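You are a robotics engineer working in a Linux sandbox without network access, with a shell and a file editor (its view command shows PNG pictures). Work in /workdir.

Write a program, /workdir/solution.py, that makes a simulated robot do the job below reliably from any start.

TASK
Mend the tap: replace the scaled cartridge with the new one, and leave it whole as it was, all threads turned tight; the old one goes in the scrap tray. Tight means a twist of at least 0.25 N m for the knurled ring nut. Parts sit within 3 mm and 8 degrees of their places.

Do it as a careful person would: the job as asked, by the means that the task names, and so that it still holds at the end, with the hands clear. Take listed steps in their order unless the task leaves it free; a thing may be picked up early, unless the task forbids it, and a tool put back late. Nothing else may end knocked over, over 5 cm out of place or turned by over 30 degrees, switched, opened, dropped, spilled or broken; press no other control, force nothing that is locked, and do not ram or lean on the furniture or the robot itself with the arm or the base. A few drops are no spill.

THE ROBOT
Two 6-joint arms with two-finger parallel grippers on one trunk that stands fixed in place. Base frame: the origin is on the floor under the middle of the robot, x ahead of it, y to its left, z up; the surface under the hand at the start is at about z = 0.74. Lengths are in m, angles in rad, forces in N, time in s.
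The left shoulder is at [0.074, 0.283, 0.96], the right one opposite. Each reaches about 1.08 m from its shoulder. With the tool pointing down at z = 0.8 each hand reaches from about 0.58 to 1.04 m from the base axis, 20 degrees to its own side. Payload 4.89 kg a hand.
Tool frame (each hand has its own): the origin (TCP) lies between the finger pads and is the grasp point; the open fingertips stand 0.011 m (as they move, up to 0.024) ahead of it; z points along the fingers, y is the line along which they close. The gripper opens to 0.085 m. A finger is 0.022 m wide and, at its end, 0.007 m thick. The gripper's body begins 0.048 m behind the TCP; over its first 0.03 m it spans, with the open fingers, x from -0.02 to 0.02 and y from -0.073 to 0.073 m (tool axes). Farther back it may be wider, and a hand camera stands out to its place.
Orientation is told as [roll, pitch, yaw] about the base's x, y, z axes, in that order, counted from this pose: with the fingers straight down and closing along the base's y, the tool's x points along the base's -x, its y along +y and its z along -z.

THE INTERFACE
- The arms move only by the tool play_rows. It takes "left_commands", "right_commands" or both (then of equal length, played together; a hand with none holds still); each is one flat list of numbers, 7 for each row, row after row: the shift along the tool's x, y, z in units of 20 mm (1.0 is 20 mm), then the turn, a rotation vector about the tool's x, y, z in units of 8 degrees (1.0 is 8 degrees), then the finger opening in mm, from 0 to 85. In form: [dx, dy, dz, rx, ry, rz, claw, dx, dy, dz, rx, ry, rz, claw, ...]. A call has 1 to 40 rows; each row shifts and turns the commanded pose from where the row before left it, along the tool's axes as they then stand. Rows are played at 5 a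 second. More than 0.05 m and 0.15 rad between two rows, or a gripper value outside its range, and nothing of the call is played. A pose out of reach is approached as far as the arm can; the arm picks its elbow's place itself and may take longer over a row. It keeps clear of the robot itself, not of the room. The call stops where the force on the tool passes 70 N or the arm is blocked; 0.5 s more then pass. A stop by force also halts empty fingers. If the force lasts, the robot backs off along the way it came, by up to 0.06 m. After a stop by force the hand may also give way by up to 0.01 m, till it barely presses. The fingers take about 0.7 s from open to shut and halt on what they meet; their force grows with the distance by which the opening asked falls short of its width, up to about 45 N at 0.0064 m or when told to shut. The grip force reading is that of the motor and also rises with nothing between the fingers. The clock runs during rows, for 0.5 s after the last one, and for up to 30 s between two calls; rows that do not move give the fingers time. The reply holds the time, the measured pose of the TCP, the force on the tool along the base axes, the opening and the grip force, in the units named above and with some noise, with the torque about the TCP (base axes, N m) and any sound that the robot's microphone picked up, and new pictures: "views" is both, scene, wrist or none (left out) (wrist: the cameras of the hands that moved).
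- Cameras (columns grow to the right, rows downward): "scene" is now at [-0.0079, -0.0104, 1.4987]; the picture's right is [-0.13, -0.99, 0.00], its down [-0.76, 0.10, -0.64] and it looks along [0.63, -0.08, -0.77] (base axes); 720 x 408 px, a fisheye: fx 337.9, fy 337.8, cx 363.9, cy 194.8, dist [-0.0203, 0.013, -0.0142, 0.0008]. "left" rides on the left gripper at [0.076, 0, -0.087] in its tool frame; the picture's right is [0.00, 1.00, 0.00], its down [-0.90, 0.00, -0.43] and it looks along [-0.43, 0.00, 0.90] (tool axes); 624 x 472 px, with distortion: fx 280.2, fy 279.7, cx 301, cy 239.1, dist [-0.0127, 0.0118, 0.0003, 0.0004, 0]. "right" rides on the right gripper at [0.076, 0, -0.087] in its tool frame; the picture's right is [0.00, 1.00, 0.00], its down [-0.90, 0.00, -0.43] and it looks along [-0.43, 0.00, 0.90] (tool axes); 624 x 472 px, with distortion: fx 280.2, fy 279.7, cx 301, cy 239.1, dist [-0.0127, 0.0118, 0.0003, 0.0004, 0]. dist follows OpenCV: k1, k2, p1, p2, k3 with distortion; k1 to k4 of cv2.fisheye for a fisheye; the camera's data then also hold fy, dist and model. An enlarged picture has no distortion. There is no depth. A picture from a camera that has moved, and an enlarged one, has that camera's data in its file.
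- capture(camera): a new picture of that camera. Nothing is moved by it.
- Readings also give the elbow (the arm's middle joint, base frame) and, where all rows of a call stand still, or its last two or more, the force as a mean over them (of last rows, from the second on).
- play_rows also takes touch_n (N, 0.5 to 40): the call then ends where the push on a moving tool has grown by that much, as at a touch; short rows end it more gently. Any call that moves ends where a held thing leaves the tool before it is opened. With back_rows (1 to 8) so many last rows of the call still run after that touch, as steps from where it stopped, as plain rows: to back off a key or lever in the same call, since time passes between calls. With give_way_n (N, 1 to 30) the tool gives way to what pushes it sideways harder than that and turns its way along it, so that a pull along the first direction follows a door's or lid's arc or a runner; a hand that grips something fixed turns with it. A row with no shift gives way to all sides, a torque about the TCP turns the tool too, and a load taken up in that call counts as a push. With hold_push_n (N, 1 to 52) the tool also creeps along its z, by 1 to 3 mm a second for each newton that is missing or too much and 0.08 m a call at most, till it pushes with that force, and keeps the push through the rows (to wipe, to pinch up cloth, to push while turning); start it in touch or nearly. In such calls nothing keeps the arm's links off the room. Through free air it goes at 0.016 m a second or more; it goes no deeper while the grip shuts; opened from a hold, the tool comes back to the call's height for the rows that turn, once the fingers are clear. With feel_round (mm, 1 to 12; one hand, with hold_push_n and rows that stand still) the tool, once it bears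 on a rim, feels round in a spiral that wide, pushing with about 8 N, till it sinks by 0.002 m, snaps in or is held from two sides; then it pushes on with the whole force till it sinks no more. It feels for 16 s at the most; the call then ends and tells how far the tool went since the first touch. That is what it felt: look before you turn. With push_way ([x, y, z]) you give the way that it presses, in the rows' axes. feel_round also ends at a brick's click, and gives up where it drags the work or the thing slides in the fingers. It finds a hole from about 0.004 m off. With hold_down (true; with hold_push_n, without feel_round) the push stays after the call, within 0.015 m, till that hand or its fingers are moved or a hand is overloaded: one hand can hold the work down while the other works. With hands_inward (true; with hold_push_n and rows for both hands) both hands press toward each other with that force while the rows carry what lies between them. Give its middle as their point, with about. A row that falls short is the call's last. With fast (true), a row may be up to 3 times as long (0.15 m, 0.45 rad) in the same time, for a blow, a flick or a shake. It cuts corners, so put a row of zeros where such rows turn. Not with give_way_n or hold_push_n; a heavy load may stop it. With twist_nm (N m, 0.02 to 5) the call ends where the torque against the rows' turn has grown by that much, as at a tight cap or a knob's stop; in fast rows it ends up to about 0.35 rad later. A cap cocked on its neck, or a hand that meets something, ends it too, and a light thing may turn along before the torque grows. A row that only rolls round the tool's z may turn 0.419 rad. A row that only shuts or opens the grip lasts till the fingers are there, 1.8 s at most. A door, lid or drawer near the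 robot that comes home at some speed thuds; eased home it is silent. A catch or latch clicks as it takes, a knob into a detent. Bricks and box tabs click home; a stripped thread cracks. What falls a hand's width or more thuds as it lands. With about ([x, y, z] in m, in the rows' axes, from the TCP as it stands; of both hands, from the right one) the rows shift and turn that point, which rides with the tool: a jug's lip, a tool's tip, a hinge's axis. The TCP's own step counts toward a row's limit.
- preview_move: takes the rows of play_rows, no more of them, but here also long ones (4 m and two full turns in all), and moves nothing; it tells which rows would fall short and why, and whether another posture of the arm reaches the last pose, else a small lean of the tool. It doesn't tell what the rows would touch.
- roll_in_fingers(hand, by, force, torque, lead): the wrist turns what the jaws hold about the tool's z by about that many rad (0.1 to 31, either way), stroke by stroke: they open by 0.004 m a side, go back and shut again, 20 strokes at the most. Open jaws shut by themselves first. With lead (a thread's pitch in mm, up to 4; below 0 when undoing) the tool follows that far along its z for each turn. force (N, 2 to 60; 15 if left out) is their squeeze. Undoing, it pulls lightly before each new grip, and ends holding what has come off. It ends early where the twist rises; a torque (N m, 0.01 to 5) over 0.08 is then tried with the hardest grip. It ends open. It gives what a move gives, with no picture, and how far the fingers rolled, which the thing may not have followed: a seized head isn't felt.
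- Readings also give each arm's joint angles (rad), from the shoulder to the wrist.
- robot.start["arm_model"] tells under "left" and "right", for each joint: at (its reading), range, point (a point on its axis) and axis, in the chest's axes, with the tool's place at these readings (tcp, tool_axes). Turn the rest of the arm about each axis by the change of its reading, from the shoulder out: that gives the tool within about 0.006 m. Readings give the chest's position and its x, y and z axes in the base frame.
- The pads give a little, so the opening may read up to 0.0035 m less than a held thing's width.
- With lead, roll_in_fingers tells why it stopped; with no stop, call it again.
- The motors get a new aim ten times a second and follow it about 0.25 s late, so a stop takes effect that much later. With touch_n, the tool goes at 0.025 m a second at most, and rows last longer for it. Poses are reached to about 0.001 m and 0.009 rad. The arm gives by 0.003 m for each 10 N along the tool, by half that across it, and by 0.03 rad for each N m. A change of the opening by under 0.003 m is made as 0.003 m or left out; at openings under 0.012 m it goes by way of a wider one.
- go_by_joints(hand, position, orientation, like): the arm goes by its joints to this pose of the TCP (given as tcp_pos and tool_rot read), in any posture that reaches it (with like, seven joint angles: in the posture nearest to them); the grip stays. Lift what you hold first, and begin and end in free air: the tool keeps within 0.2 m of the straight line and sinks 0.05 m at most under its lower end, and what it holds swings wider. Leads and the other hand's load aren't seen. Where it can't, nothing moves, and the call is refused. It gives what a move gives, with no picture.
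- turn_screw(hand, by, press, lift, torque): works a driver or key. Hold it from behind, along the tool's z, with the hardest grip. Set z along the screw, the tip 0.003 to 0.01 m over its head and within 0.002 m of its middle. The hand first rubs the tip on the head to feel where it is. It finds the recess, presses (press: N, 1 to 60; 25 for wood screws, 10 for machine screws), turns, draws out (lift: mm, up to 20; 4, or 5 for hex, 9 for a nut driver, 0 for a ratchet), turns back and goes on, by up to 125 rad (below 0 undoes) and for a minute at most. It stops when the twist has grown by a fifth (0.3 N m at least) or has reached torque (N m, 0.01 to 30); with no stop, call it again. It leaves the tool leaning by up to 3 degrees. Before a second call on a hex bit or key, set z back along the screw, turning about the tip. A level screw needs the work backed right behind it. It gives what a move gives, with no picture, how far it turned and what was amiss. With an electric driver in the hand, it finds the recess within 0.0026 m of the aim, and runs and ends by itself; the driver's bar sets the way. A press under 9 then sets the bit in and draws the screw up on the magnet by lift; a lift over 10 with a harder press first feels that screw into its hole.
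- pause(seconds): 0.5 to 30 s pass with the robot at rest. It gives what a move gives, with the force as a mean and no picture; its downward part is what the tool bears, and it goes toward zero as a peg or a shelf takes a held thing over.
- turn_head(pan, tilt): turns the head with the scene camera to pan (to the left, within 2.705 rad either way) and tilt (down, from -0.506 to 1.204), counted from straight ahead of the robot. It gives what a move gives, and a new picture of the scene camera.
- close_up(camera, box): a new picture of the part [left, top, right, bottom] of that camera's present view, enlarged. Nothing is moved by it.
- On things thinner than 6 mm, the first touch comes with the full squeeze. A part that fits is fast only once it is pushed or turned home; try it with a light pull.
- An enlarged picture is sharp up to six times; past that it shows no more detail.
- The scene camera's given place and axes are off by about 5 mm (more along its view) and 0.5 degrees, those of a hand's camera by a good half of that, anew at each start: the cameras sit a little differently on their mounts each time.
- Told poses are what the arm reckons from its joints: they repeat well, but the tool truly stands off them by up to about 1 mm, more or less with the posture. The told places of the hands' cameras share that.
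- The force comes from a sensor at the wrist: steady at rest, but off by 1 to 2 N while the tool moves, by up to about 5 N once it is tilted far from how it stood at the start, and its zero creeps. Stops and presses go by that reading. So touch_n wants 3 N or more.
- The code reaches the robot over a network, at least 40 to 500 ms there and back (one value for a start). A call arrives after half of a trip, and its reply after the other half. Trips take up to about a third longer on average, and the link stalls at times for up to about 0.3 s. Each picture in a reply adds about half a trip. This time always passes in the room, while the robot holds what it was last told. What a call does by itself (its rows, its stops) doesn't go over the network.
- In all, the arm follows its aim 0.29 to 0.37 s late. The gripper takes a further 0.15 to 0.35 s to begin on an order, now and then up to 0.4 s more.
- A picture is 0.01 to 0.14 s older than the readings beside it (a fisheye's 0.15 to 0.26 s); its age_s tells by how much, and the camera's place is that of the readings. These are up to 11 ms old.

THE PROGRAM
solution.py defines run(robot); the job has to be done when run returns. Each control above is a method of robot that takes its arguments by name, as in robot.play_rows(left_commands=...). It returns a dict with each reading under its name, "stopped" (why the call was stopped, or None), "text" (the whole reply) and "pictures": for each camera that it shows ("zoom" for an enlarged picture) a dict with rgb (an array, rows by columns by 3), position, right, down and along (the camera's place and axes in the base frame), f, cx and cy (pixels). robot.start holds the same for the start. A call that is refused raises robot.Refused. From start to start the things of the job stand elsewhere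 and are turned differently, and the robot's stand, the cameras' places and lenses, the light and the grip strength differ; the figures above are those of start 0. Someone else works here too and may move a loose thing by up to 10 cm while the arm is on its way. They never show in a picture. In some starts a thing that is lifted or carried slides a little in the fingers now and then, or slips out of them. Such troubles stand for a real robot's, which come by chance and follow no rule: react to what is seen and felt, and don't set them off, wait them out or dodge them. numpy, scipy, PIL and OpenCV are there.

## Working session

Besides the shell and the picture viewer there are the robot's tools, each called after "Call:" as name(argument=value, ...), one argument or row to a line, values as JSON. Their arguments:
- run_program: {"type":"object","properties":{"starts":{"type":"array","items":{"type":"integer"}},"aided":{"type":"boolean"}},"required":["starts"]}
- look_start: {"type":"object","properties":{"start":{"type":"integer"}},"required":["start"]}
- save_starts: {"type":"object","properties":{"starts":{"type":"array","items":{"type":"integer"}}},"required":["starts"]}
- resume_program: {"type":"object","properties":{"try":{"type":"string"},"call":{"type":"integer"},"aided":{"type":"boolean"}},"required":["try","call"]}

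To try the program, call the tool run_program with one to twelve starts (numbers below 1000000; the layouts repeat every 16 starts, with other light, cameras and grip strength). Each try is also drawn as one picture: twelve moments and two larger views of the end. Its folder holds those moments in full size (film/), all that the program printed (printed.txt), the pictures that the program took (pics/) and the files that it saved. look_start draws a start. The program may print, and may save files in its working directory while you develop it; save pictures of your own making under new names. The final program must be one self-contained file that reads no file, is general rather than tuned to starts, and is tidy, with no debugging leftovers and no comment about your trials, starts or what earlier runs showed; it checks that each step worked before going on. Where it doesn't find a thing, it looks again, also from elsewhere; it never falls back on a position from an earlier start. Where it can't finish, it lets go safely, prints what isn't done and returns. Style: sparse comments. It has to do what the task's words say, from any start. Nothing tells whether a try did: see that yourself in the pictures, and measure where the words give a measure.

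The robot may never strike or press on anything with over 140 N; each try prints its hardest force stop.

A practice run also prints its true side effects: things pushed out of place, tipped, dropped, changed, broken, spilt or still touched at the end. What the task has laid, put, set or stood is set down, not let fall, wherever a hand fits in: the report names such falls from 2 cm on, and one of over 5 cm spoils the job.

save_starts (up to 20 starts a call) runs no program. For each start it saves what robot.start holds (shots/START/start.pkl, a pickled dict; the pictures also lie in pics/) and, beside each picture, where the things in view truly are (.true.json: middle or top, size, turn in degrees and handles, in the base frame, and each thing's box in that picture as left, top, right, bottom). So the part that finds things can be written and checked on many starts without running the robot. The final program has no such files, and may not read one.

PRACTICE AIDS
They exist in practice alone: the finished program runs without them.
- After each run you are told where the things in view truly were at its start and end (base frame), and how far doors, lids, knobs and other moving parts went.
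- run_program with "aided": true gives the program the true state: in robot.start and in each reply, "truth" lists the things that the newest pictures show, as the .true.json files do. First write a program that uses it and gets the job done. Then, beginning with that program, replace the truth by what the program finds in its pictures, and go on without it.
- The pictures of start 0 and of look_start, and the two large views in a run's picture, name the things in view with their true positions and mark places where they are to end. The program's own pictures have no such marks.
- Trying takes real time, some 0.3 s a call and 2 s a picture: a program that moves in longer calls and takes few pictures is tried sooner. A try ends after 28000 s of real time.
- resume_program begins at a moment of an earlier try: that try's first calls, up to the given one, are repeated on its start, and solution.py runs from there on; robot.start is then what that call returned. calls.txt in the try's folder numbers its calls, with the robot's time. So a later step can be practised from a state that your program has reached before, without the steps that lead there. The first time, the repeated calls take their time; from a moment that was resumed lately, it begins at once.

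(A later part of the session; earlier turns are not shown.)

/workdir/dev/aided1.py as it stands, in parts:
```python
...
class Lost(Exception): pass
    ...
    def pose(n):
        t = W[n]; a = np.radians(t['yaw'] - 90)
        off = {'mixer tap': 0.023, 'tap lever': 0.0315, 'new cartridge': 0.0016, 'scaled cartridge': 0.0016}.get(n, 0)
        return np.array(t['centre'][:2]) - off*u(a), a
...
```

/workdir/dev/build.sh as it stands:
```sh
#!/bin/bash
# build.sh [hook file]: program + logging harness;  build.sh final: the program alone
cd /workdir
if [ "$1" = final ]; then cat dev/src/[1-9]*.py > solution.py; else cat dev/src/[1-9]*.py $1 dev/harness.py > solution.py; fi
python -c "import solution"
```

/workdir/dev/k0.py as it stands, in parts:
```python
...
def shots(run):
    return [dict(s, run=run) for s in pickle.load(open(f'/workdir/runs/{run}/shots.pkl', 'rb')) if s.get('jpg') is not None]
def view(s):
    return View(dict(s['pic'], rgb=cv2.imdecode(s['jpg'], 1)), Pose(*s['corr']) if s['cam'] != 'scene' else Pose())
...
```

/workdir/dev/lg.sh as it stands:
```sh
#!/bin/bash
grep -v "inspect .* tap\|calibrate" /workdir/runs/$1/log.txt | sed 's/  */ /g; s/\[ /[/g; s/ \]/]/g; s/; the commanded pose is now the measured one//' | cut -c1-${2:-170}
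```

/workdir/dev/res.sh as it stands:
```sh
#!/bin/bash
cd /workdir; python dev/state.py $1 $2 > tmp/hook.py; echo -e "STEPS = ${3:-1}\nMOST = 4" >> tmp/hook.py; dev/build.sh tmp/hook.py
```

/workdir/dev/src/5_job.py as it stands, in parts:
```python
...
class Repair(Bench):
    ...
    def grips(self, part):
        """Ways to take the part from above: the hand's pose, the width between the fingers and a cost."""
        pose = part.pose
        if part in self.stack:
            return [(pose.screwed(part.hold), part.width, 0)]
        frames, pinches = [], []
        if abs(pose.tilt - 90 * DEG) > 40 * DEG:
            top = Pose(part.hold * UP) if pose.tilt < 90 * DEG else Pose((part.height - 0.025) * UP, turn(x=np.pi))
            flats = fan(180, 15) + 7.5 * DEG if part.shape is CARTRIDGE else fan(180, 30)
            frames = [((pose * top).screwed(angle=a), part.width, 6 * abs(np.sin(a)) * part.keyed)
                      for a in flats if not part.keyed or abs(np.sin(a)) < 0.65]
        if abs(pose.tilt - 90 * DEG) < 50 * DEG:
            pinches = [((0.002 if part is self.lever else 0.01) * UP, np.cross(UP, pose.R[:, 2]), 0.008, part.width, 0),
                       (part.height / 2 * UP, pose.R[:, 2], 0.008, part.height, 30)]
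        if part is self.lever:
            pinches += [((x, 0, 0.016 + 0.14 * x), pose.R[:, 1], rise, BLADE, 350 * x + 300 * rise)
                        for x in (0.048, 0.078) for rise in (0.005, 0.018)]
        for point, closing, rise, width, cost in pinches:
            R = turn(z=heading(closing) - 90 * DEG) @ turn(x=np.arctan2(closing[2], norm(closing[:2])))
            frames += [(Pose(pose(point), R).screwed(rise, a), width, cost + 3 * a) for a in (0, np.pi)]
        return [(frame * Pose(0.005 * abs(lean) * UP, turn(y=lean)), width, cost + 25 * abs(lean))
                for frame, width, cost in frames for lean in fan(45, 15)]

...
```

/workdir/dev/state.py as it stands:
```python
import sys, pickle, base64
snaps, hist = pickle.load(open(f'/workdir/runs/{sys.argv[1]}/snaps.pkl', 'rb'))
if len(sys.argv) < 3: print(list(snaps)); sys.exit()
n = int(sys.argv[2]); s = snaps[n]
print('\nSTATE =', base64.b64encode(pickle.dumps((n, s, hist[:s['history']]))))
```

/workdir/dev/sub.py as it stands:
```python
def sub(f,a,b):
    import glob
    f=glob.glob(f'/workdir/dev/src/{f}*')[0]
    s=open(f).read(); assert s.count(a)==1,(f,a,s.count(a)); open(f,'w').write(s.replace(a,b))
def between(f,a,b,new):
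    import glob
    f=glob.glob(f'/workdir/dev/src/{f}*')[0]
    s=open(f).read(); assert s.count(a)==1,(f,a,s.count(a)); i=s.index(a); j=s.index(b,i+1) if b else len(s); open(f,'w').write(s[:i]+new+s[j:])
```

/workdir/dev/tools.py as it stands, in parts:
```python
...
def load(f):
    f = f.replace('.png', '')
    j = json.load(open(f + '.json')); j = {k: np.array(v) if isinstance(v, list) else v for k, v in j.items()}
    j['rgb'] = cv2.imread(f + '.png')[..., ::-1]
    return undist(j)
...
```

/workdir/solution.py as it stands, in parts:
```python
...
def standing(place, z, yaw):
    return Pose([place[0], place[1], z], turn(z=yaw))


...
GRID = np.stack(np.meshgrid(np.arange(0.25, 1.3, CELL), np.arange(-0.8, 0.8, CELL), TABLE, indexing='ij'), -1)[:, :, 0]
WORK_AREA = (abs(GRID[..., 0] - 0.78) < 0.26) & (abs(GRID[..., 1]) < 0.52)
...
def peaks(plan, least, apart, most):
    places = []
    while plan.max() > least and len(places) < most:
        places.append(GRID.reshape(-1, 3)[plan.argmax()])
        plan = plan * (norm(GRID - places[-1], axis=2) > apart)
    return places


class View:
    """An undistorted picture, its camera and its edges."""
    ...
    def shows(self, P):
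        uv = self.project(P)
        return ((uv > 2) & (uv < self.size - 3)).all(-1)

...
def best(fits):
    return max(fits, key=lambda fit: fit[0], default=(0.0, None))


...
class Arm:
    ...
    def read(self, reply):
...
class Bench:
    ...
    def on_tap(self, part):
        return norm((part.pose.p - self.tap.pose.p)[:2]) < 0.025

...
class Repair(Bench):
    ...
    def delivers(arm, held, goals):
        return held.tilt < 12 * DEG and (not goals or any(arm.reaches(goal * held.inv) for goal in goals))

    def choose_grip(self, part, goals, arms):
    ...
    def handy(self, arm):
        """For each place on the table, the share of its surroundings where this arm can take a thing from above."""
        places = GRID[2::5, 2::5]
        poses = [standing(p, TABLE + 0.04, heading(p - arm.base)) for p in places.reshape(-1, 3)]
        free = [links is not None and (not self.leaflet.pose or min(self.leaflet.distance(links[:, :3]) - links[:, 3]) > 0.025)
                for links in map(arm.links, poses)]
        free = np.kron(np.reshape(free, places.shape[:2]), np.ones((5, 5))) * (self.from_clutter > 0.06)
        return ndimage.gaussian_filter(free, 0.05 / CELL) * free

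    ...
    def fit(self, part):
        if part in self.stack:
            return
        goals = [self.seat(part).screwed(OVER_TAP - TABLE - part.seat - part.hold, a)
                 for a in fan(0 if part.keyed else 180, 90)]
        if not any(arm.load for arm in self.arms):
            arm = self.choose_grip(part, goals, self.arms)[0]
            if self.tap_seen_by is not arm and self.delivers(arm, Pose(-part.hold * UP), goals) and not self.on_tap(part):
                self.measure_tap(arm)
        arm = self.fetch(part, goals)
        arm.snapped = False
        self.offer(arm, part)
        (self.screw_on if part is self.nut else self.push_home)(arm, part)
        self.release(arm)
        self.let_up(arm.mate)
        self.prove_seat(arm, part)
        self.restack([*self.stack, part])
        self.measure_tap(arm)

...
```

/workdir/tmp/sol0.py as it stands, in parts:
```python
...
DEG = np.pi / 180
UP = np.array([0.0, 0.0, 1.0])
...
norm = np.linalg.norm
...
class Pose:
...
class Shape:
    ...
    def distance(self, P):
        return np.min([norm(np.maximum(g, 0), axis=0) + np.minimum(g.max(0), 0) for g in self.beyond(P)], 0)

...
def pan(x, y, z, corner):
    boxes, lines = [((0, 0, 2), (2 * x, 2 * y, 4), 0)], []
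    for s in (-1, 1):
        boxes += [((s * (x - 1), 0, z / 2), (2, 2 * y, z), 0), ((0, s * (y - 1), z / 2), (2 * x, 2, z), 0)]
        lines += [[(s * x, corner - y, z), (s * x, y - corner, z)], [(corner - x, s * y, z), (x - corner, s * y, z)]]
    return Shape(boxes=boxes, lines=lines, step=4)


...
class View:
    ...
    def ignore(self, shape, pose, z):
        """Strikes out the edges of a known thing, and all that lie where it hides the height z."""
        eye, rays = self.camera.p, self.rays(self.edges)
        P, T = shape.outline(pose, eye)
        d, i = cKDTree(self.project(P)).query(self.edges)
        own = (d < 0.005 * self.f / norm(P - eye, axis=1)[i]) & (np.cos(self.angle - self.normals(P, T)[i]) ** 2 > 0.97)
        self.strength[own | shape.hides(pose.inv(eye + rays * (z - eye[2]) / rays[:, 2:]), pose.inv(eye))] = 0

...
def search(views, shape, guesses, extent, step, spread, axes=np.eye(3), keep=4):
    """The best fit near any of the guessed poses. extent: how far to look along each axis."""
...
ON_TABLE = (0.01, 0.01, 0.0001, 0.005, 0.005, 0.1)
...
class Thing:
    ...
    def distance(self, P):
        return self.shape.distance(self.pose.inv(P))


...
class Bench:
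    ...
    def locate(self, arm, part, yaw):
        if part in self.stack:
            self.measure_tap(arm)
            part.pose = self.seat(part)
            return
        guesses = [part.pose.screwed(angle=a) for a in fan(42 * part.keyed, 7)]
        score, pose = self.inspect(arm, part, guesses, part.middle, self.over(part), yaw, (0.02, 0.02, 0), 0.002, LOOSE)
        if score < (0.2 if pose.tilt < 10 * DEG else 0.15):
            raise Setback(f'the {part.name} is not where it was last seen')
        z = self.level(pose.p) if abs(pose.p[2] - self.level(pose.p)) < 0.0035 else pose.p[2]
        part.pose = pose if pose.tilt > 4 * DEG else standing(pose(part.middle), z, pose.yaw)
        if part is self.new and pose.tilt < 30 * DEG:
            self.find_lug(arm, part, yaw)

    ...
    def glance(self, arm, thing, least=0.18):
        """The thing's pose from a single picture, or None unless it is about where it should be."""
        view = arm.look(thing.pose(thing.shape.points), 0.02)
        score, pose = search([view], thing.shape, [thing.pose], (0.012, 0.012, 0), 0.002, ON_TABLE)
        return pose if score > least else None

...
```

```bash
cd /workdir && grep "stopped in" runs/049_start40/rows.txt | cut -c1-200; cat > dev/k18.py <<'E'
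import sys; sys.path.insert(0,'dev')
from k0 import *
np.set_printoptions(precision=3,suppress=True)
snaps,_=pickle.load(open('runs/049_start40/snaps.pkl','rb'))
for n,s in snaps.items():
    p=Pose(*s['things']['scrap tray']); print(n,p.p,p.yaw/DEG)
E
python dev/k18.py; cat dev/k14.py
```

```text
346 664.3 persist/pick right n=14 claw=75 [0.7443,-0.0008,0.782] [0.003,-0.004,1.824] [0.0,0.7,1.7] [-0.16,0.09,0.03] 0.0756 1.0 other [-0.2, -1.2, -0.1] stopped in row 14 (right hand)
371 719.6 persist/pick left n=14 claw=75 [0.7447,-0.0016,0.7846] [0.004,-0.259,1.833] [0.0,0.6,2.1] [-0.21,0.09,0.03] 0.0756 1.0 other [0.0, 1.0, 0.0] stopped in row 14 (left hand):
399 775.9 persist/pick right n=14 claw=63 [0.7434,0.0015,0.7835] [0.002,0.261,1.831] [0.3,1.0,0.9] [-0.05,0.04,0.01] 0.0631 0.5 other [-0.5, -1.6, 0.3] stopped in row 14 (right hand)
427 827.5 persist/pick right n=14 claw=45 [0.7444,0.0087,0.7863] [0.0,0.262,0.257] [-0.6,1.6,1.3] [-0.08,-0.05,-0.01] 0.0452 0.0 other [0.0, -1.1, -0.2] stopped in row 14 (right hand)
307 [ 0.714 -0.095  0.74 ] 80.46158603389807
309 [ 0.714 -0.095  0.74 ] 80.46158603389807
335 [ 0.714 -0.095  0.74 ] 80.46158603389807
346 [ 0.714 -0.095  0.74 ] 80.46158603389807
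363 [ 0.714 -0.095  0.74 ] 80.46158603389807
371 [ 0.714 -0.095  0.74 ] 80.46158603389807
388 [ 0.714 -0.095  0.74 ] 80.46158603389807
399 [ 0.714 -0.095  0.74 ] 80.46158603389807
416 [ 0.714 -0.095  0.74 ] 80.46158603389807
import sys; sys.path.insert(0,'dev')
from k0 import *
ims=[]
for a in sys.argv[1:]:
    run,n,k=a.split(':'); sh=[s for s in shots(run) if s['n']<=int(n)][-int(k):]
    ims+=[fit(cv2.imdecode(s['jpg'],1)[...,::-1],380) for s in sh]
sheet(ims,5)
```

View /workdir/runs/049_start40/film.png

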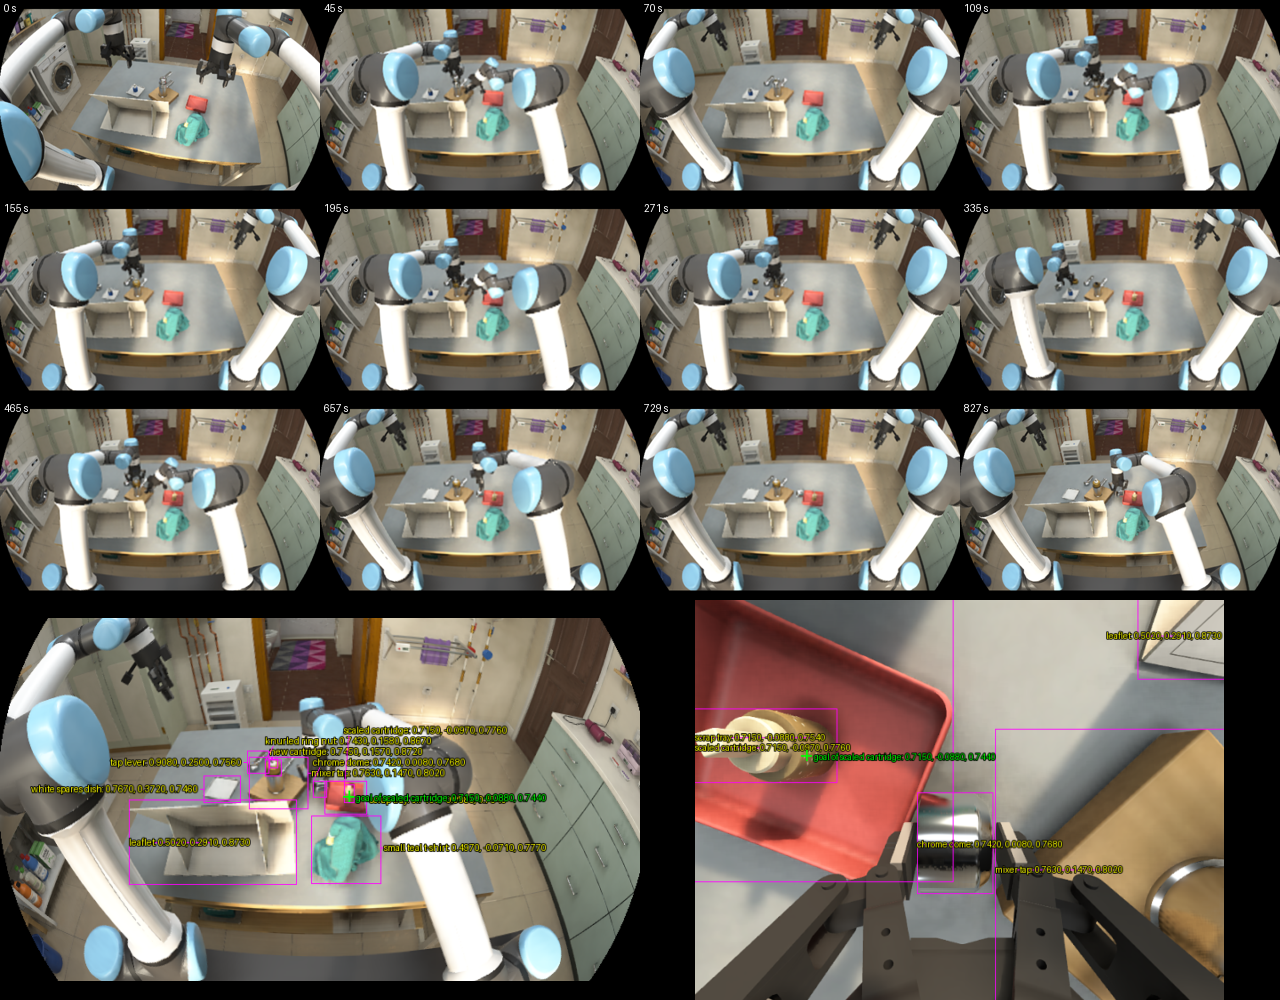

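```bash
cd /workdir && PYTHONPATH=dev python - <<'E'
from sub import *
sub(5,"""            pinches = [((0.002 if part is self.lever else 0.01) * UP, np.cross(UP, pose.R[:, 2]), 0.008, part.width, 0),
                       (part.height / 2 * UP, pose.R[:, 2], 0.008, part.height, 30)]
""","""            low, across = 0.002 if part is self.lever else 0.01, np.cross(UP, pose.R[:, 2])
            pinches = [(low * UP, across, 0.008, part.width, 0), ((low + 0.01) * UP, across, 0.008, part.width, 10),
                       (part.height / 2 * UP, pose.R[:, 2], 0.008, part.height, 30)]
""")
sub(4,"""        if part is self.new and pose.tilt < 30 * DEG:
""","""        if self.tray.distance(pose(part.shape.points)).min() < 0.025:
            self.tray.pose = self.glance(arm, self.tray, 0.25) or self.tray.pose
        if part is self.new and pose.tilt < 30 * DEG:
""")
E
dev/res.sh 045_start40 307 2
```

```text
(no output)
```

Call:
resume_program(
  try="045_start40",
  call=307,
  aided=true,
)

```text
start 40: the program ran to its end; ended at 908 s after 171 calls; force stops 0; side effects: none; picture: runs/050_start40/film.png
truly, at the start (base frame, m): mixer tap middle [0.764, 0.147, 0.802], turned 61.0 degrees; new cartridge middle [0.769, 0.372, 0.776], turned 77.0 degrees; chrome dome middle [0.743, 0.158, 0.871], turned 61.0 degrees; tap lever middle [0.771, 0.142, 0.906], turned 61.0 degrees; tap scrap top [0.715, -0.088, 0.744], turned 82.0 degrees; leaflet middle [0.502, 0.291, 0.873], turned 94.0 degrees; small teal t-shirt middle [0.497, -0.071, 0.777], its own corners (two of the hem, then the upper outer ends) [[0.427, -0.072, 0.742], [0.482, -0.073, 0.741], [0.524, -0.165, 0.741], [0.437, 0.01, 0.745]], the middle of its top edge [0.588, -0.078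, 0.741], 20% lying open
truly, at the end (base frame, m): mixer tap middle [0.763, 0.147, 0.802], turned 62.0 degrees; knurled ring nut middle [0.743, 0.158, 0.867], turned 127.0 degrees; chrome dome middle [0.743, 0.158, 0.871], turned -51.0 degrees; tap lever middle [0.771, 0.143, 0.906], turned 62.0 degrees; scaled cartridge middle [0.715, -0.097, 0.776], turned 31.0 degrees; tap scrap top [0.715, -0.088, 0.744], turned 81.0 degrees; leaflet middle [0.502, 0.291, 0.873], turned 94.0 degrees
Setback: the dome is not where it was last seen
Setback: the fingers met something on their way to the dome
```

```bash
cd /workdir && dev/lg.sh 050_start40 170 | tail -n +9
```

```text
[334 640s] choose_grip dome right [744. -0.4 777.8] yaw 105 tilt 0 0.02 
[334 640s] choose_grip dome right [744. -0.4 777.8] yaw 105 tilt 0 0.02 
[343 662s] inspect right dome 0.39 est [746.4 -10. 767.7] tilt 90 true [0.742, 0.008, 0.768] 15.0 90 
[344 662s] glance right scrap tray 0.67 err [-0.5 -3.2 26.5] yaw 89.7 tilt 0.3/0 off [0.1 3.6 -0.] 
[344 662s] choose_grip dome right [743.9 -0.3 777.] yaw 104 tilt 15 0.02 
[347 668s] PRINT Setback: the fingers met something on their way to the dome
[356 677s] == seek dome
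[356 677s] likely_places dome [(0.74, 0.02), (0.8, -0.01), (0.75, -0.04), (0.75, -0.11), (0.71, -0.09), (0.74, 0.16), (0.74, 0.09), (0.8, 0.45), (0.89, 0.22), (0.68, 0.12
[363 694s] look_for dome [740. 15.] 0.29 (0.21) est [746.7 -9.9 769.5] tilt 90 true [0.742, 0.008, 0.768] 15.0 90 
[363 694s] choose_grip dome right [741.6 9.4 777.5] yaw 105 tilt 0 0.02 
[363 694s] choose_grip dome right [741.6 9.4 777.5] yaw 105 tilt 0 0.02 
[372 724s] inspect right dome 0.40 est [746.2 -9.8 767.8] tilt 90 true [0.742, 0.008, 0.768] 15.0 90 
[373 724s] glance right scrap tray 0.68 err [-0.7 -3.1 26.3] yaw 90.7 tilt 0.4/0 off [-0.2 0.1 -0.] 
[373 724s] choose_grip dome right [741.2 9.5 775.8] yaw 104 tilt 0 0.02 
[378 735s] == hand_over right
[379 735s] check_load right 0.57 seen [-20.7 -0.3 -6.5] [-0. 90.6 -0.] held [-20. 0. -8.1] [-0. 89.8 -0.] est [746.2 -9.4 833.9] tilt 90 true [0.742, 0.008, 0.835] 14.0 9
[384 744s] check_load right 0.47 seen [-21. -0.4 -6.4] [-0. 90.7 -0.] held [-20. 0. -8.1] [-0. 89.8 -0.] err [0.1 0.8 0.2] yaw 113.0 tilt 0.4/0 
[393 762s] hand_over right left 
[395 767s] check_load left 0.43 seen [0.1 -0.4 -30.1] [0.3 0.3 90.] held [0. 0. -31.] [0. 0. 90.] err [-0.1 -0.2 -0.1] yaw 113.5 tilt 0.3/0 
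[397 772s] lower left 0.0 at [520.2 -290.2 771.] 
[400 775s] glance left dome 0.40 err [1.3 -1.1 -0.1] yaw 113.4 tilt 0.2/0 off [1.4 -1.2 -0.] 
[400 775s] choose_grip dome left [520. -290. 765.3] yaw -29 tilt 0 0.02 
[405 785s] inspect left dome 0.36 err [0.4 -0.2 2.2] yaw 113.3 tilt 0.1/0 
[405 785s] choose_grip dome left [520.4 -290.2 765.3] yaw -29 tilt 0 0.02 
[410 795s] == offer left dome
[413 801s] glance left tap 0.28 err [-1.1 -0.8 -0.7] yaw -0.3 tilt 0.4/0 off [-1.7 -0.7 0.] 
[414 801s] check_load left 0.41 seen [0.6 0. -23.2] [-0.4 -0.4 90.] held [0. 0. -25.3] [0. 0. 90.] err [0.6 0.1 -1.5] yaw 113.0 tilt 0.3/0 
[417 809s] lower left 0.3 at [743.2 158.1 877.6] 
[418 811s] ! {'heard': 'snap'}
[419 812s] press left z 0.8764 F 20.5
[427 823s] press left z 0.9118 F 27.6
[429 826s] prove_seat left dome 0.0 
[433 838s] measure_tap left err [0.6 -0.1 0.] yaw -0.2 tilt 0.0/0 at [743.4 157.8] -28.2 
[439 843s] choose_grip lever left [880. 265. 763.2] yaw -29 tilt 0 0.02 
[439 843s] choose_grip lever left [880. 265. 763.2] yaw -29 tilt 0 0.02 
[445 857s] inspect left lever 0.40 err [-0.2 -0.1 0.4] yaw -0.1 tilt 1.3/0 
[445 857s] choose_grip lever left [880.3 265.2 763.2] yaw -29 tilt 0 0.02 
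[449 865s] == offer left lever
[452 869s] glance left tap 0.27 err [1.7 -1. -0.7] yaw -0.7 tilt 0.5/0 off [1.2 -0.7 0.1] 
[453 869s] check_load left 0.47 seen [0.3 -0.6 -22.] [0.2 -0.5 0.6] held [0. 0. -23.2] [0. 0. 0.] err [-0.5 0.6 -0.4] yaw -0.0 tilt 0.2/0 
[455 874s] lower left 1.3 at [743.3 157.4 914.5] 
[457 877s] press left z 0.9141 F 19.9
[464 886s] ! {'heard': 'snap'}
[465 888s] press left z 0.9404 F 25.4
[467 890s] prove_seat left lever 0.0 
[472 902s] measure_tap left err [0.5 -0.5 0.] yaw -0.5 tilt 0.0/0 at [743.3 157.5] -28.5 
[478 907s] END cpu 37 MB 361
```

```bash
cd /workdir && python - <<'E'
import json,glob
seen={}
for f in sorted(glob.glob('shots/*/pics/*.true.json'))+sorted(glob.glob('shots/*/*.true.json')):
    d=json.load(open(f))
    for t in (d if isinstance(d,list) else d.get('things',d)):
        if 'scrap' in t['name'] or 'dish' in t['name']: seen.setdefault((t['name'],str(t.get('size'))),t)
for k,v in seen.items(): print(k,v)
E
cat > dev/k18.py <<'E'
import sys; sys.path.insert(0,'dev')
from k0 import *
np.set_printoptions(precision=1,suppress=True)
sh=[s for r in ['050_start40']+[x.split('/')[-1] for x in glob.glob('runs/045_*')] for s in shots(r) if s['ctx'][-1]=='glance' and ('scrap'==s['ctx'][-2] or r[:3]=='050' and 'pick' in s['ctx']) and 'scrap tray' in s['truth'] and s['fits'] and norm(s['fits'][0][1][:2]-s['truth']['scrap tray']['centre'][:2])<.01 and s['fits'][0][1][2]<.742]
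V=[view(s) for s in sh]; print(len(V))
for x,y,z in ((70,60,27),(71,61,28),(72,62,28),(73,63,28),(69,59,28),(68,58,28),(70,60,29),(70,60,25)):
    shape=pan(x,y,z,12); out=[]
    for s,v in zip(sh,V):
        sc,p=search([v],shape,[Pose(*s['fits'][0][1:])],(.012,.012,0),.002,ON_TABLE)
        out.append((sc*100,norm(p.p[:2]-s['truth']['scrap tray']['centre'][:2])*1000))
    print(x,y,z,*np.array(out).T)
E
python dev/k18.py
```

```text
('tap scrap', '[0.134, 0.114]') {'name': 'tap scrap', 'top': [0.671, -0.234, 0.744], 'size': [0.134, 0.114], 'yaw': 95.0}
('scrap tray', '[0.14, 0.12, 0.028]') {'name': 'scrap tray', 'centre': [0.671, -0.234, 0.754], 'size': [0.14, 0.12, 0.028], 'yaw': 95.0, 'tilt': 0, 'foot_top_z': [0.74, 0.768], 'box': [-22, 175, 26, 250]}
('white spares dish', '[0.11, 0.11, 0.012]') {'name': 'white spares dish', 'centre': [0.793, 0.323, 0.746], 'size': [0.11, 0.11, 0.012], 'yaw': 74.0, 'tilt': 0, 'foot_top_z': [0.74, 0.752], 'box': [263, 242, 333, 303]}
7
70 60 27 [67.6 70.2 59.6 55.5 52.5 53.1 50.8] [3.3 3.2 1.1 3.  0.5 3.  1.2]
71 61 28 [56.3 54.  40.3 38.9 40.6 41.4 40.1] [5.8 4.6 5.  3.4 5.3 3.5 2.2]
72 62 28 [54.2 57.4 40.  37.6 37.4 38.9 34.6] [6.1 6.9 4.  2.  3.2 4.4 3.9]
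73 63 28 [52.1 52.5 35.1 36.5 38.  37.  37.2] [6.9 6.6 7.  6.2 6.6 7.5 4.7]
69 59 28 [63.5 61.5 46.  41.6 42.9 44.4 44.5] [2.5 2.6 0.2 1.8 1.3 2.1 2.1]
68 58 28 [56.4 49.8 43.2 32.6 47.3 50.9 41.7] [1.4 1.4 2.2 1.  1.  0.7 0.6]
70 60 29 [50.6 52.2 39.9 34.9 32.6 35.7 33.2] [1.8 1.5 4.  0.7 0.4 4.6 1.2]
70 60 25 [58.4 61.1 44.7 47.1 42.3 47.1 46.6] [0.7 2.8 2.3 3.2 2.1 3.  3. ]
```

```bash
cd /workdir && dev/res.sh 045_start41 156 1
```

```text
(no output)
```

Call:
resume_program(
  try="045_start41",
  call=156,
  aided=true,
)

```text
start 41: the program ran to its end; ended at 390 s after 59 calls; force stops 0; side effects: none; picture: runs/051_start41/film.png
truly, at the start (base frame, m): mixer tap middle [0.715, -0.007, 0.802], turned 81.0 degrees; new cartridge middle [0.703, 0.289, 0.776], turned 82.0 degrees; chrome dome middle [0.693, -0.004, 0.871], turned 81.0 degrees; tap lever middle [0.724, -0.009, 0.906], turned 81.0 degrees; tap scrap top [0.69, -0.302, 0.744], turned 114.0 degrees; leaflet middle [0.422, 0.213, 0.873], turned 96.0 degrees; scrap tray middle [0.69, -0.302, 0.754], turned 114.0 degrees; white spares dish middle [0.702, 0.289, 0.746], turned 82.0 degrees; small teal t-shirt middle [0.447, -0.171, 0.777], its own corners (two of the hem, then the upper outer ends) [[0.377, -0.172, 0.742], [0.432, -0.173, 0.741], [0.474, -0.265, 0.741], [0.387, -0.09, 0.745]], the middle of its top edge [0.538, -0.178, 0.741], 20% lying open
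truly, at the end (base frame, m): mixer tap middle [0.715, -0.007, 0.802], turned 81.0 degrees; new cartridge middle [0.703, 0.289, 0.776], turned 82.0 degrees; knurled ring nut middle [0.825, 0.225, 0.752], turned 51.0 degrees; chrome dome middle [0.635, 0.166, 0.759], turned 81.0 degrees; tap lever middle [0.767, 0.145, 0.756], turned 81.0 degrees; scaled cartridge middle [0.696, -0.291, 0.761], turned 155.0 degrees; tap scrap top [0.69, -0.299, 0.744], turned 115.0 degrees
Setback: the old cartridge is not where it was last seen
Setback: something was in the way of the old cartridge
```

```bash
cd /workdir && dev/lg.sh 051_start41 170
```

```text
[156 0s] choose_grip old cartridge right [690.3 -280.2 790.] yaw -7 tilt 0 0.02 
[158 294s] inspect right old cartridge 0.08 est [705.9 -264. 740.] tilt 0 true [0.707, -0.24, 0.768] 105.0 76 
[158 294s] PRINT Setback: the old cartridge is not where it was last seen
[167 304s] == seek old cartridge
[167 304s] likely_places old cartridge [(0.7, -0.25), (0.71, -0.19), (0.7, -0.13), (0.69, -0.31), (0.7, 0.12), (0.69, -0.0), (0.72, -0.07), (0.65, -0.06), (0.76, -0.02), 
[175 322s] look_for old cartridge [700. -255.] 0.40 (0.40) est [692.2 -267.2 759.8] tilt 76 true [0.707, -0.24, 0.768] 105.0 76 
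[175 322s] choose_grip old cartridge right [704.2 -240.8 775.5] yaw -24 tilt 14 0.02 
[181 339s] inspect right old cartridge 0.45 est [692.5 -267.5 760.] tilt 76 true [0.707, -0.24, 0.768] 105.0 76 
[182 339s] glance right scrap tray 0.61 err [-0.3 -0.4 26.6] yaw -89.7 tilt 0.2/0 off [-0. 6.6 -0.] 
[182 339s] choose_grip old cartridge right [696.5 -258.6 771.8] yaw 66 tilt 15 0.008 
[190 354s] glance right scrap tray 0.44 err [1.5 0.8 26.4] yaw -90.4 tilt 0.3/0 off [1.8 2.2 -0.] 
[191 354s] check_load right 0.23 seen [-18. -0. -5.1] [-51.1 59.7 -69.1] held [-17.8 -0.2 -5.1] [-51.1 59.7 -69.1] est [676. -337.3 842.] tilt 88 true [0.693, -0.301, 0.8
[194 363s] lower right 7.2 at [687.4 -311.9 771.8] 
[194 363s] PRINT Setback: something was in the way of the old cartridge
[203 374s] glance right scrap tray 0.51 err [-0.8 -0.1 26.5] yaw -90.4 tilt 0.2/0 off [-0.5 1.3 -0.] 
[204 374s] check_load right 0.48 seen [-6.2 0.9 -14.4] [-41.7 48.5 -73.3] held [-6.4 1.6 -14.3] [-41.7 48.5 -73.3] est [683.4 -311.9 820.6] tilt 62 true [0.697, -0.287, 0
[207 382s] lower right -1.0 at [684.8 -313.5 771.3] 
[210 385s] glance right old cartridge 0.22 est [681.1 -318.9 760.4] tilt 76 true [0.696, -0.291, 0.761] 155.0 90 off [1.4 3.6 -0.] 
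[215 389s] END cpu 16 MB 322
```

```bash
cd /workdir && dev/build.sh final && awk 'length>120{print FILENAME": "FNR": "length": "$0}' dev/src/*.py; python -m pyflakes solution.py 2>&1 | head; python - <<'E'
import ast,re
s=open('/workdir/solution.py').read(); t=ast.parse(s)
names=[n.name for n in ast.walk(t) if isinstance(n,(ast.FunctionDef,ast.ClassDef))]+[x.id for n in t.body if isinstance(n,ast.Assign) for x in ast.walk(n.targets[0]) if isinstance(x,ast.Name)]+[n.attr for n in ast.walk(t) if isinstance(n,ast.Attribute) and isinstance(n.ctx,ast.Store)]
print([n for n in set(names) if len(re.findall(r'\b'+n+r'\b',s))<2])
import solution as S, numpy as np
v=S.View(dict(rgb=np.full((300,400,3),120,np.uint8),f=900,cx=200,cy=150,position=[.7,0,.95],right=[0,-1,0],down=[-1,0,0],along=[0,0,-1]))
v.ignore(S.TAP,S.standing((.7,0),.74,0),.775); print(S.search([v],S.DOME,[S.standing((.7,0),.74,0)],(.02,.02,0),.002,S.LOOSE)[0])
E
```

```text
dev/src/1_geometry.py: 185: 125:     tubes=[(0, 17.5, 0, 36.4), (0, 12.3, 36, 45.6)], boxes=[((0, 0, 55), (8.6, 8.6, 18), 0), ((19, 0, 26), (3, 6.8, 16), 0)],
dev/src/4_bench.py: 160: 121:         return best(search([view], shape, [standing(place, floor, a) for a in turns], (0.036, 0.036, 0), 0.003, ON_TABLE)
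dev/src/5_job.py: 242: 127:         free = [links is not None and (not self.leaflet.pose or min(self.leaflet.distance(links[:, :3]) - links[:, 3]) > 0.025)
dev/src/5_job.py: 401: 122:             if self.tap_seen_by is not arm and self.delivers(arm, Pose(-part.hold * UP), goals) and not self.on_tap(part):
python3.13: No module named pyflakes
['__mul__', '__call__', 'run', '__add__']
0.0
```

```bash
cd /workdir && PYTHONPATH=dev python - <<'E'
from sub import *
sub(1,"(0, 12.3, 36, 45.6)], boxes=","(0, 12.3, 36, 45.6)],\n    boxes=")
sub(4,"""        return best(search([view], shape, [standing(place, floor, a) for a in turns], (0.036, 0.036, 0), 0.003, ON_TABLE)
                    for place in peaks(likeness * WORK_AREA, 0.4 * likeness[WORK_AREA].max(), 0.07, 3)
                    for view in views if view.shows(place))
""","""        places = peaks(likeness * WORK_AREA, 0.4 * likeness[WORK_AREA].max(), 0.07, 3)
        return best(search([view], shape, [standing(p, floor, a) for a in turns], (0.036, 0.036, 0), 0.003, ON_TABLE)
                    for p in places for view in views if view.shows(p))
""")
sub(5,"""        places = GRID[2::5, 2::5]
""","""        places, leaflet = GRID[2::5, 2::5], self.leaflet
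""")
sub(5,"(not self.leaflet.pose or min(self.leaflet.distance(","(not leaflet.pose or min(leaflet.distance(")
sub(5,"""        if not any(arm.load for arm in self.arms):
            arm = self.choose_grip(part, goals, self.arms)[0]
            if self.tap_seen_by is not arm and self.delivers(arm, Pose(-part.hold * UP), goals) and not self.on_tap(part):
""","""        if not any(arm.load for arm in self.arms) and not self.on_tap(part):
            arm = self.choose_grip(part, goals, self.arms)[0]
            if self.tap_seen_by is not arm and self.delivers(arm, Pose(-part.hold * UP), goals):
""")
E
dev/build.sh final; wc solution.py; cp -r dev/src tmp/src_052
```

```text
 1424  8911 71875 solution.py
```

Call:
run_program(
  starts=[73,74,75,76,77,78,79,80],
)

```text
start 73: the program ran to its end; ended at 668 s after 373 calls; force stops 0; side effects: none; picture: runs/052_start73/film.png
truly, at the start (base frame, m): mixer tap middle [0.715, -0.007, 0.802], turned 81.0 degrees; new cartridge middle [0.703, 0.289, 0.776], turned 82.0 degrees; chrome dome middle [0.693, -0.004, 0.871], turned 81.0 degrees; tap lever middle [0.724, -0.009, 0.906], turned 81.0 degrees; tap scrap top [0.69, -0.302, 0.744], turned 114.0 degrees; scrap tray middle [0.69, -0.302, 0.754], turned 114.0 degrees; small teal t-shirt middle [0.447, -0.171, 0.777], its own corners (two of the hem, then the upper outer ends) [[0.377, -0.172, 0.742], [0.432, -0.173, 0.741], [0.474, -0.265, 0.741], [0.387, -0.09, 0.745]], the middle of its top edge [0.538, -0.178, 0.741], 20% lying open; leaflet middle [0.422, 0.213, 0.873], turned 96.0 degrees
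truly, at the end (base frame, m): mixer tap middle [0.715, -0.007, 0.802], turned 81.0 degrees; new cartridge middle [0.694, -0.004, 0.872], turned 79.0 degrees; chrome dome middle [0.693, -0.004, 0.871], turned 81.0 degrees; tap lever middle [0.724, -0.009, 0.906], turned 81.0 degrees; scaled cartridge middle [0.692, -0.305, 0.776], turned 81.0 degrees; tap scrap top [0.69, -0.302, 0.744], turned 114.0 degrees

start 74: the program ran to its end; ended at 701 s after 387 calls; force stops 0; side effects: none; picture: runs/052_start74/film.png
truly, at the start (base frame, m): mixer tap middle [0.736, 0.005, 0.802], turned 112.0 degrees; new cartridge middle [0.744, 0.201, 0.776], turned 82.0 degrees; chrome dome middle [0.714, -0.004, 0.871], turned 112.0 degrees; tap lever middle [0.744, 0.008, 0.906], turned 112.0 degrees; tap scrap top [0.628, -0.196, 0.744], turned 88.0 degrees; leaflet middle [0.428, 0.238, 0.873], turned 89.0 degrees; scrap tray middle [0.628, -0.196, 0.754], turned 88.0 degrees; small teal t-shirt middle [0.447, -0.171, 0.777], its own corners (two of the hem, then the upper outer ends) [[0.377, -0.172, 0.742], [0.431, -0.173, 0.741], [0.474, -0.266, 0.741], [0.387, -0.09, 0.745]], the middle of its top edge [0.538, -0.178, 0.741], 20% lying open
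truly, at the end (base frame, m): mixer tap middle [0.736, 0.005, 0.802], turned 112.0 degrees; new cartridge middle [0.716, -0.004, 0.872], turned 111.0 degrees; chrome dome middle [0.714, -0.004, 0.871], turned 111.0 degrees; tap lever middle [0.744, 0.008, 0.906], turned 112.0 degrees; scaled cartridge middle [0.629, -0.196, 0.776], turned 142.0 degrees; tap scrap top [0.628, -0.196, 0.744], turned 88.0 degrees

start 75: the program ran to its end; ended at 712 s after 385 calls; force stops 0; side effects: none; picture: runs/052_start75/film.png
truly, at the start (base frame, m): mixer tap middle [0.764, -0.138, 0.802], turned 76.0 degrees; new cartridge middle [0.647, 0.188, 0.776], turned 99.0 degrees; chrome dome middle [0.742, -0.132, 0.871], turned 76.0 degrees; tap lever middle [0.773, -0.14, 0.906], turned 76.0 degrees; tap scrap top [0.699, -0.346, 0.744], turned 96.0 degrees; scrap tray middle [0.699, -0.346, 0.754], turned 96.0 degrees; leaflet middle [0.417, 0.171, 0.873], turned 95.0 degrees; small teal t-shirt middle [0.397, -0.271, 0.777], its own corners (two of the hem, then the upper outer ends) [[0.327, -0.272, 0.742], [0.382, -0.273, 0.741], [0.424, -0.365, 0.741], [0.337, -0.19, 0.745]], the middle of its top edge [0.488, -0.278, 0.741], 20% lying open; white spares dish middle [0.645, 0.187, 0.746], turned 99.0 degrees
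truly, at the end (base frame, m): mixer tap middle [0.764, -0.138, 0.802], turned 76.0 degrees; new cartridge middle [0.744, -0.133, 0.872], turned 76.0 degrees; chrome dome middle [0.742, -0.132, 0.871], turned 76.0 degrees; tap lever middle [0.773, -0.14, 0.906], turned 76.0 degrees; scaled cartridge middle [0.699, -0.349, 0.776], turned 75.0 degrees; tap scrap top [0.699, -0.346, 0.744], turned 96.0 degrees

start 76: the program ran to its end; ended at 737 s after 362 calls; force stops 0; side effects: none; picture: runs/052_start76/film.png
truly, at the start (base frame, m): mixer tap middle [0.762, 0.076, 0.802], turned 100.0 degrees; new cartridge middle [0.771, 0.295, 0.776], turned 85.0 degrees; chrome dome middle [0.74, 0.072, 0.871], turned 100.0 degrees; tap lever middle [0.771, 0.077, 0.906], turned 100.0 degrees; tap scrap top [0.769, -0.108, 0.744], turned 90.0 degrees; leaflet middle [0.491, 0.284, 0.873], turned 88.0 degrees; small teal t-shirt middle [0.497, -0.121, 0.777], its own corners (two of the hem, then the upper outer ends) [[0.427, -0.122, 0.742], [0.481, -0.123, 0.741], [0.524, -0.216, 0.741], [0.437, -0.04, 0.745]], the middle of its top edge [0.588, -0.128, 0.741], 20% lying open; white spares dish middle [0.769, 0.296, 0.746], turned 85.0 degrees
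truly, at the end (base frame, m): mixer tap middle [0.762, 0.076, 0.802], turned 100.0 degrees; new cartridge middle [0.742, 0.072, 0.872], turned 100.0 degrees; chrome dome middle [0.74, 0.072, 0.871], turned 100.0 degrees; tap lever middle [0.771, 0.078, 0.906], turned 101.0 degrees; scaled cartridge middle [0.771, -0.11, 0.776], turned 100.0 degrees; tap scrap top [0.769, -0.108, 0.744], turned 90.0 degrees; leaflet middle [0.491, 0.284, 0.873], turned 88.0 degrees

start 77: the program ran to its end; ended at 887 s after 432 calls; force stops 0; side effects: none; picture: runs/052_start77/film.png
truly, at the start (base frame, m): mixer tap middle [0.739, -0.109, 0.802], turned 103.0 degrees; new cartridge middle [0.762, 0.072, 0.776], turned 74.0 degrees; chrome dome middle [0.716, -0.114, 0.871], turned 103.0 degrees; tap lever middle [0.747, -0.107, 0.906], turned 103.0 degrees; tap scrap top [0.792, -0.358, 0.744], turned 85.0 degrees; leaflet middle [0.493, 0.193, 0.873], turned 96.0 degrees; scrap tray middle [0.792, -0.358, 0.754], turned 85.0 degrees; white spares dish middle [0.76, 0.072, 0.746], turned 74.0 degrees; small teal t-shirt middle [0.497, -0.221, 0.777], its own corners (two of the hem, then the upper outer ends) [[0.427, -0.222, 0.742], [0.481, -0.223, 0.741], [0.524, -0.316, 0.741], [0.437, -0.14, 0.745]], the middle of its top edge [0.588, -0.228, 0.741], 20% lying open
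truly, at the end (base frame, m): mixer tap middle [0.739, -0.109, 0.802], turned 103.0 degrees; new cartridge middle [0.718, -0.113, 0.872], turned 103.0 degrees; chrome dome middle [0.716, -0.114, 0.871], turned 102.0 degrees; tap lever middle [0.747, -0.107, 0.906], turned 102.0 degrees; scaled cartridge middle [0.793, -0.361, 0.776], turned 103.0 degrees; tap scrap top [0.792, -0.358, 0.744], turned 85.0 degrees
Setback: the ring nut slipped out of the fingers

start 78: the program ran to its end; ended at 718 s after 371 calls; force stops 0; side effects: none; picture: runs/052_start78/film.png
truly, at the start (base frame, m): mixer tap middle [0.813, 0.0, 0.802], turned 43.0 degrees; new cartridge middle [0.797, 0.331, 0.776], turned 125.0 degrees; chrome dome middle [0.797, 0.017, 0.871], turned 43.0 degrees; tap lever middle [0.819, -0.006, 0.906], turned 43.0 degrees; tap scrap top [0.734, -0.24, 0.744], turned 76.0 degrees; leaflet middle [0.499, 0.242, 0.873], turned 88.0 degrees; small teal t-shirt middle [0.497, -0.121, 0.777], its own corners (two of the hem, then the upper outer ends) [[0.427, -0.122, 0.742], [0.481, -0.123, 0.741], [0.524, -0.216, 0.741], [0.437, -0.04, 0.745]], the middle of its top edge [0.588, -0.128, 0.741], 20% lying open; scrap tray middle [0.734, -0.24, 0.754], turned 76.0 degrees
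truly, at the end (base frame, m): mixer tap middle [0.813, 0.0, 0.802], turned 43.0 degrees; new cartridge middle [0.799, 0.016, 0.872], turned 46.0 degrees; chrome dome middle [0.797, 0.017, 0.871], turned 43.0 degrees; tap lever middle [0.819, -0.006, 0.906], turned 42.0 degrees; scaled cartridge middle [0.72, -0.203, 0.776], turned 42.0 degrees; tap scrap top [0.734, -0.24, 0.744], turned 76.0 degrees

start 79: the program ran to its end; ended at 706 s after 398 calls; force stops 0; side effects: none; picture: runs/052_start79/film.png
truly, at the start (base frame, m): mixer tap middle [0.848, 0.04, 0.802], turned 104.0 degrees; new cartridge middle [0.8, 0.237, 0.776], turned 100.0 degrees; chrome dome middle [0.826, 0.035, 0.871], turned 104.0 degrees; tap lever middle [0.856, 0.042, 0.906], turned 104.0 degrees; tap scrap top [0.929, -0.165, 0.744], turned 124.0 degrees; leaflet middle [0.528, 0.211, 0.873], turned 79.0 degrees; small teal t-shirt middle [0.547, -0.171, 0.777], its own corners (two of the hem, then the upper outer ends) [[0.477, -0.172, 0.742], [0.531, -0.173, 0.741], [0.574, -0.266, 0.741], [0.487, -0.09, 0.745]], the middle of its top edge [0.638, -0.178, 0.741], 20% lying open
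truly, at the end (base frame, m): mixer tap middle [0.848, 0.04, 0.802], turned 104.0 degrees; new cartridge middle [0.827, 0.035, 0.872], turned 104.0 degrees; chrome dome middle [0.826, 0.035, 0.871], turned 104.0 degrees; tap lever middle [0.856, 0.043, 0.906], turned 104.0 degrees; scaled cartridge middle [0.924, -0.174, 0.776], turned 104.0 degrees; tap scrap top [0.929, -0.165, 0.744], turned 124.0 degrees

start 80: the program ran to its end; ended at 769 s after 380 calls; force stops 0; side effects: none; picture: runs/052_start80/film.png
truly, at the start (base frame, m): mixer tap middle [0.794, 0.075, 0.802], turned 116.0 degrees; new cartridge middle [0.794, 0.323, 0.776], turned 74.0 degrees; chrome dome middle [0.773, 0.065, 0.871], turned 116.0 degrees; tap lever middle [0.802, 0.079, 0.906], turned 116.0 degrees; tap scrap top [0.671, -0.234, 0.744], turned 95.0 degrees; leaflet middle [0.511, 0.208, 0.873], turned 92.0 degrees; small teal t-shirt middle [0.497, -0.121, 0.777], its own corners (two of the hem, then the upper outer ends) [[0.427, -0.122, 0.742], [0.481, -0.123, 0.741], [0.524, -0.216, 0.741], [0.437, -0.04, 0.745]], the middle of its top edge [0.588, -0.128, 0.741], 20% lying open; scrap tray middle [0.671, -0.234, 0.754], turned 95.0 degrees
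truly, at the end (base frame, m): mixer tap middle [0.794, 0.075, 0.802], turned 117.0 degrees; new cartridge middle [0.775, 0.065, 0.872], turned 115.0 degrees; chrome dome middle [0.773, 0.065, 0.871], turned 117.0 degrees; tap lever middle [0.802, 0.079, 0.906], turned 117.0 degrees; scaled cartridge middle [0.673, -0.24, 0.776], turned 117.0 degrees; tap scrap top [0.671, -0.234, 0.744], turned 95.0 degrees
```

View /workdir/runs/052_start77/film.png

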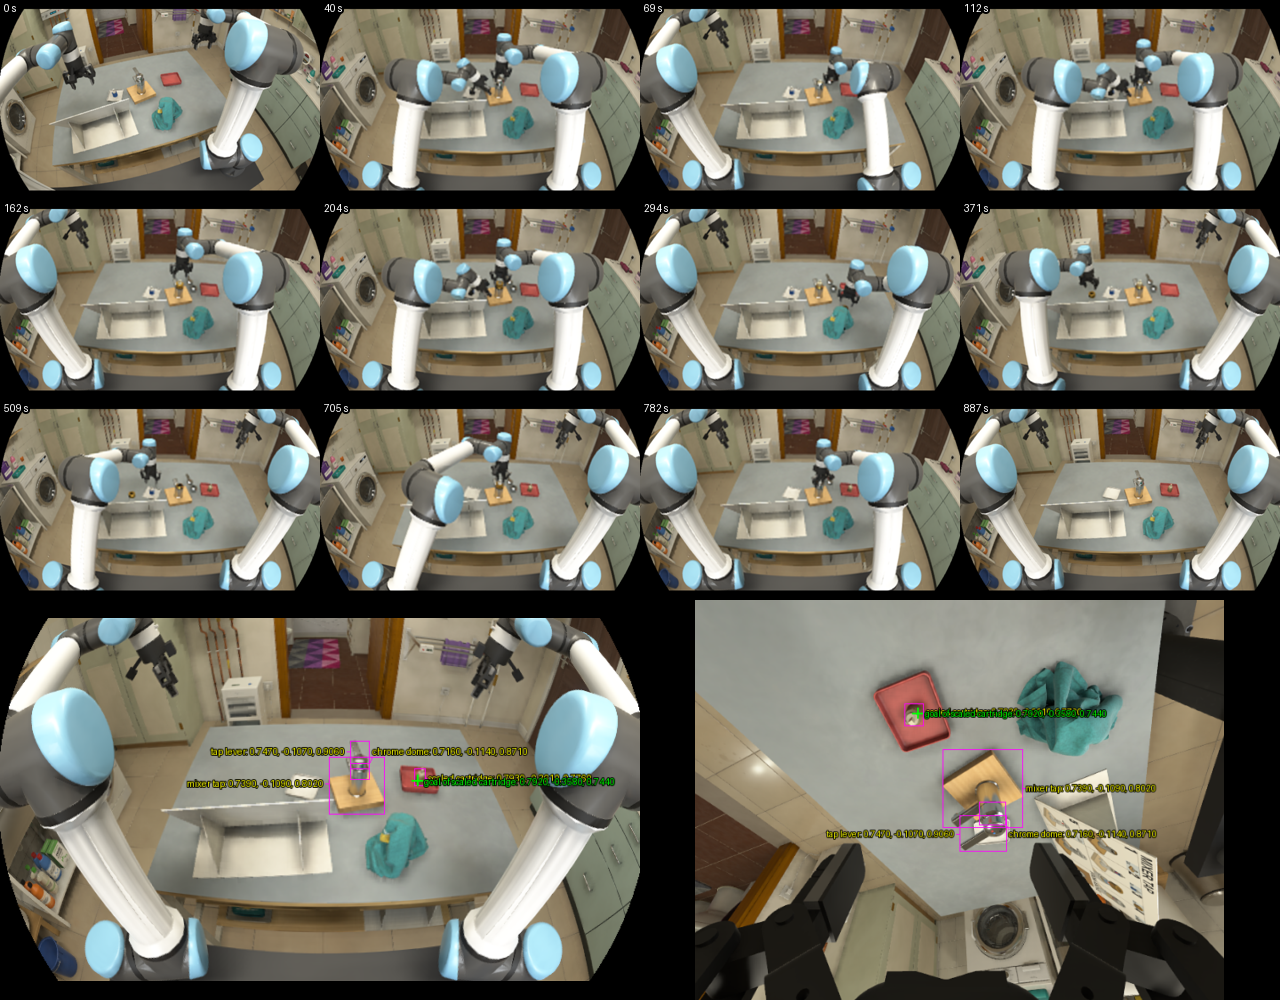

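```bash
cd /workdir; ls runs/052_start77; head -c 1200 runs/052_start77/calls.txt; cp solution.py tmp/final_052.py
```

```text
calls.txt
film
film.png
pics
printed.txt
solution.py
1 1.4 s turn_head
2 4.5 s play_rows
3 5.6 s play_rows
4 5.9 s close_up
5 9.1 s play_rows
6 10.2 s play_rows
7 10.5 s close_up
8 11.1 s close_up
9 11.6 s close_up
10 12.1 s close_up
11 19.8 s play_rows
12 20.1 s close_up
13 25.6 s play_rows
14 25.9 s close_up
15 27.6 s play_rows
16 29.8 s play_rows
17 32.2 s play_rows
18 36.0 s play_rows
19 37.1 s play_rows
20 40.5 s play_rows
21 41.9 s play_rows
22 43.4 s play_rows
23 47.0 s play_rows
24 48.1 s play_rows
25 49.7 s play_rows
26 53.3 s play_rows
27 54.4 s play_rows
28 56.6 s play_rows
29 58.0 s play_rows
30 62.4 s play_rows
31 63.6 s play_rows
32 63.9 s close_up
33 65.3 s play_rows
34 69.0 s play_rows
35 70.5 s play_rows
36 72.3 s play_rows
37 72.6 s close_up
38 76.2 s play_rows
39 77.4 s play_rows
40 78.9 s play_rows
41 79.3 s close_up
42 79.8 s close_up
43 80.3 s close_up
44 85.0 s play_rows
45 86.2 s play_rows
46 86.5 s close_up
47 91.6 s play_rows
48 92.7 s play_rows
49 93.0 s close_up
50 94.7 s play_rows
51 98.4 s play_rows
52 100.8 s play_rows
53 105.4 s play_rows
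54 108.8 s play_rows
55 110.1 s play_rows
56 111.7 s play_rows
57 115.2 s play_rows
58 117.2 s play_rows
59 118.8 s play_rows
60 122.3 s play_rows
61 123.5 s play_row
```

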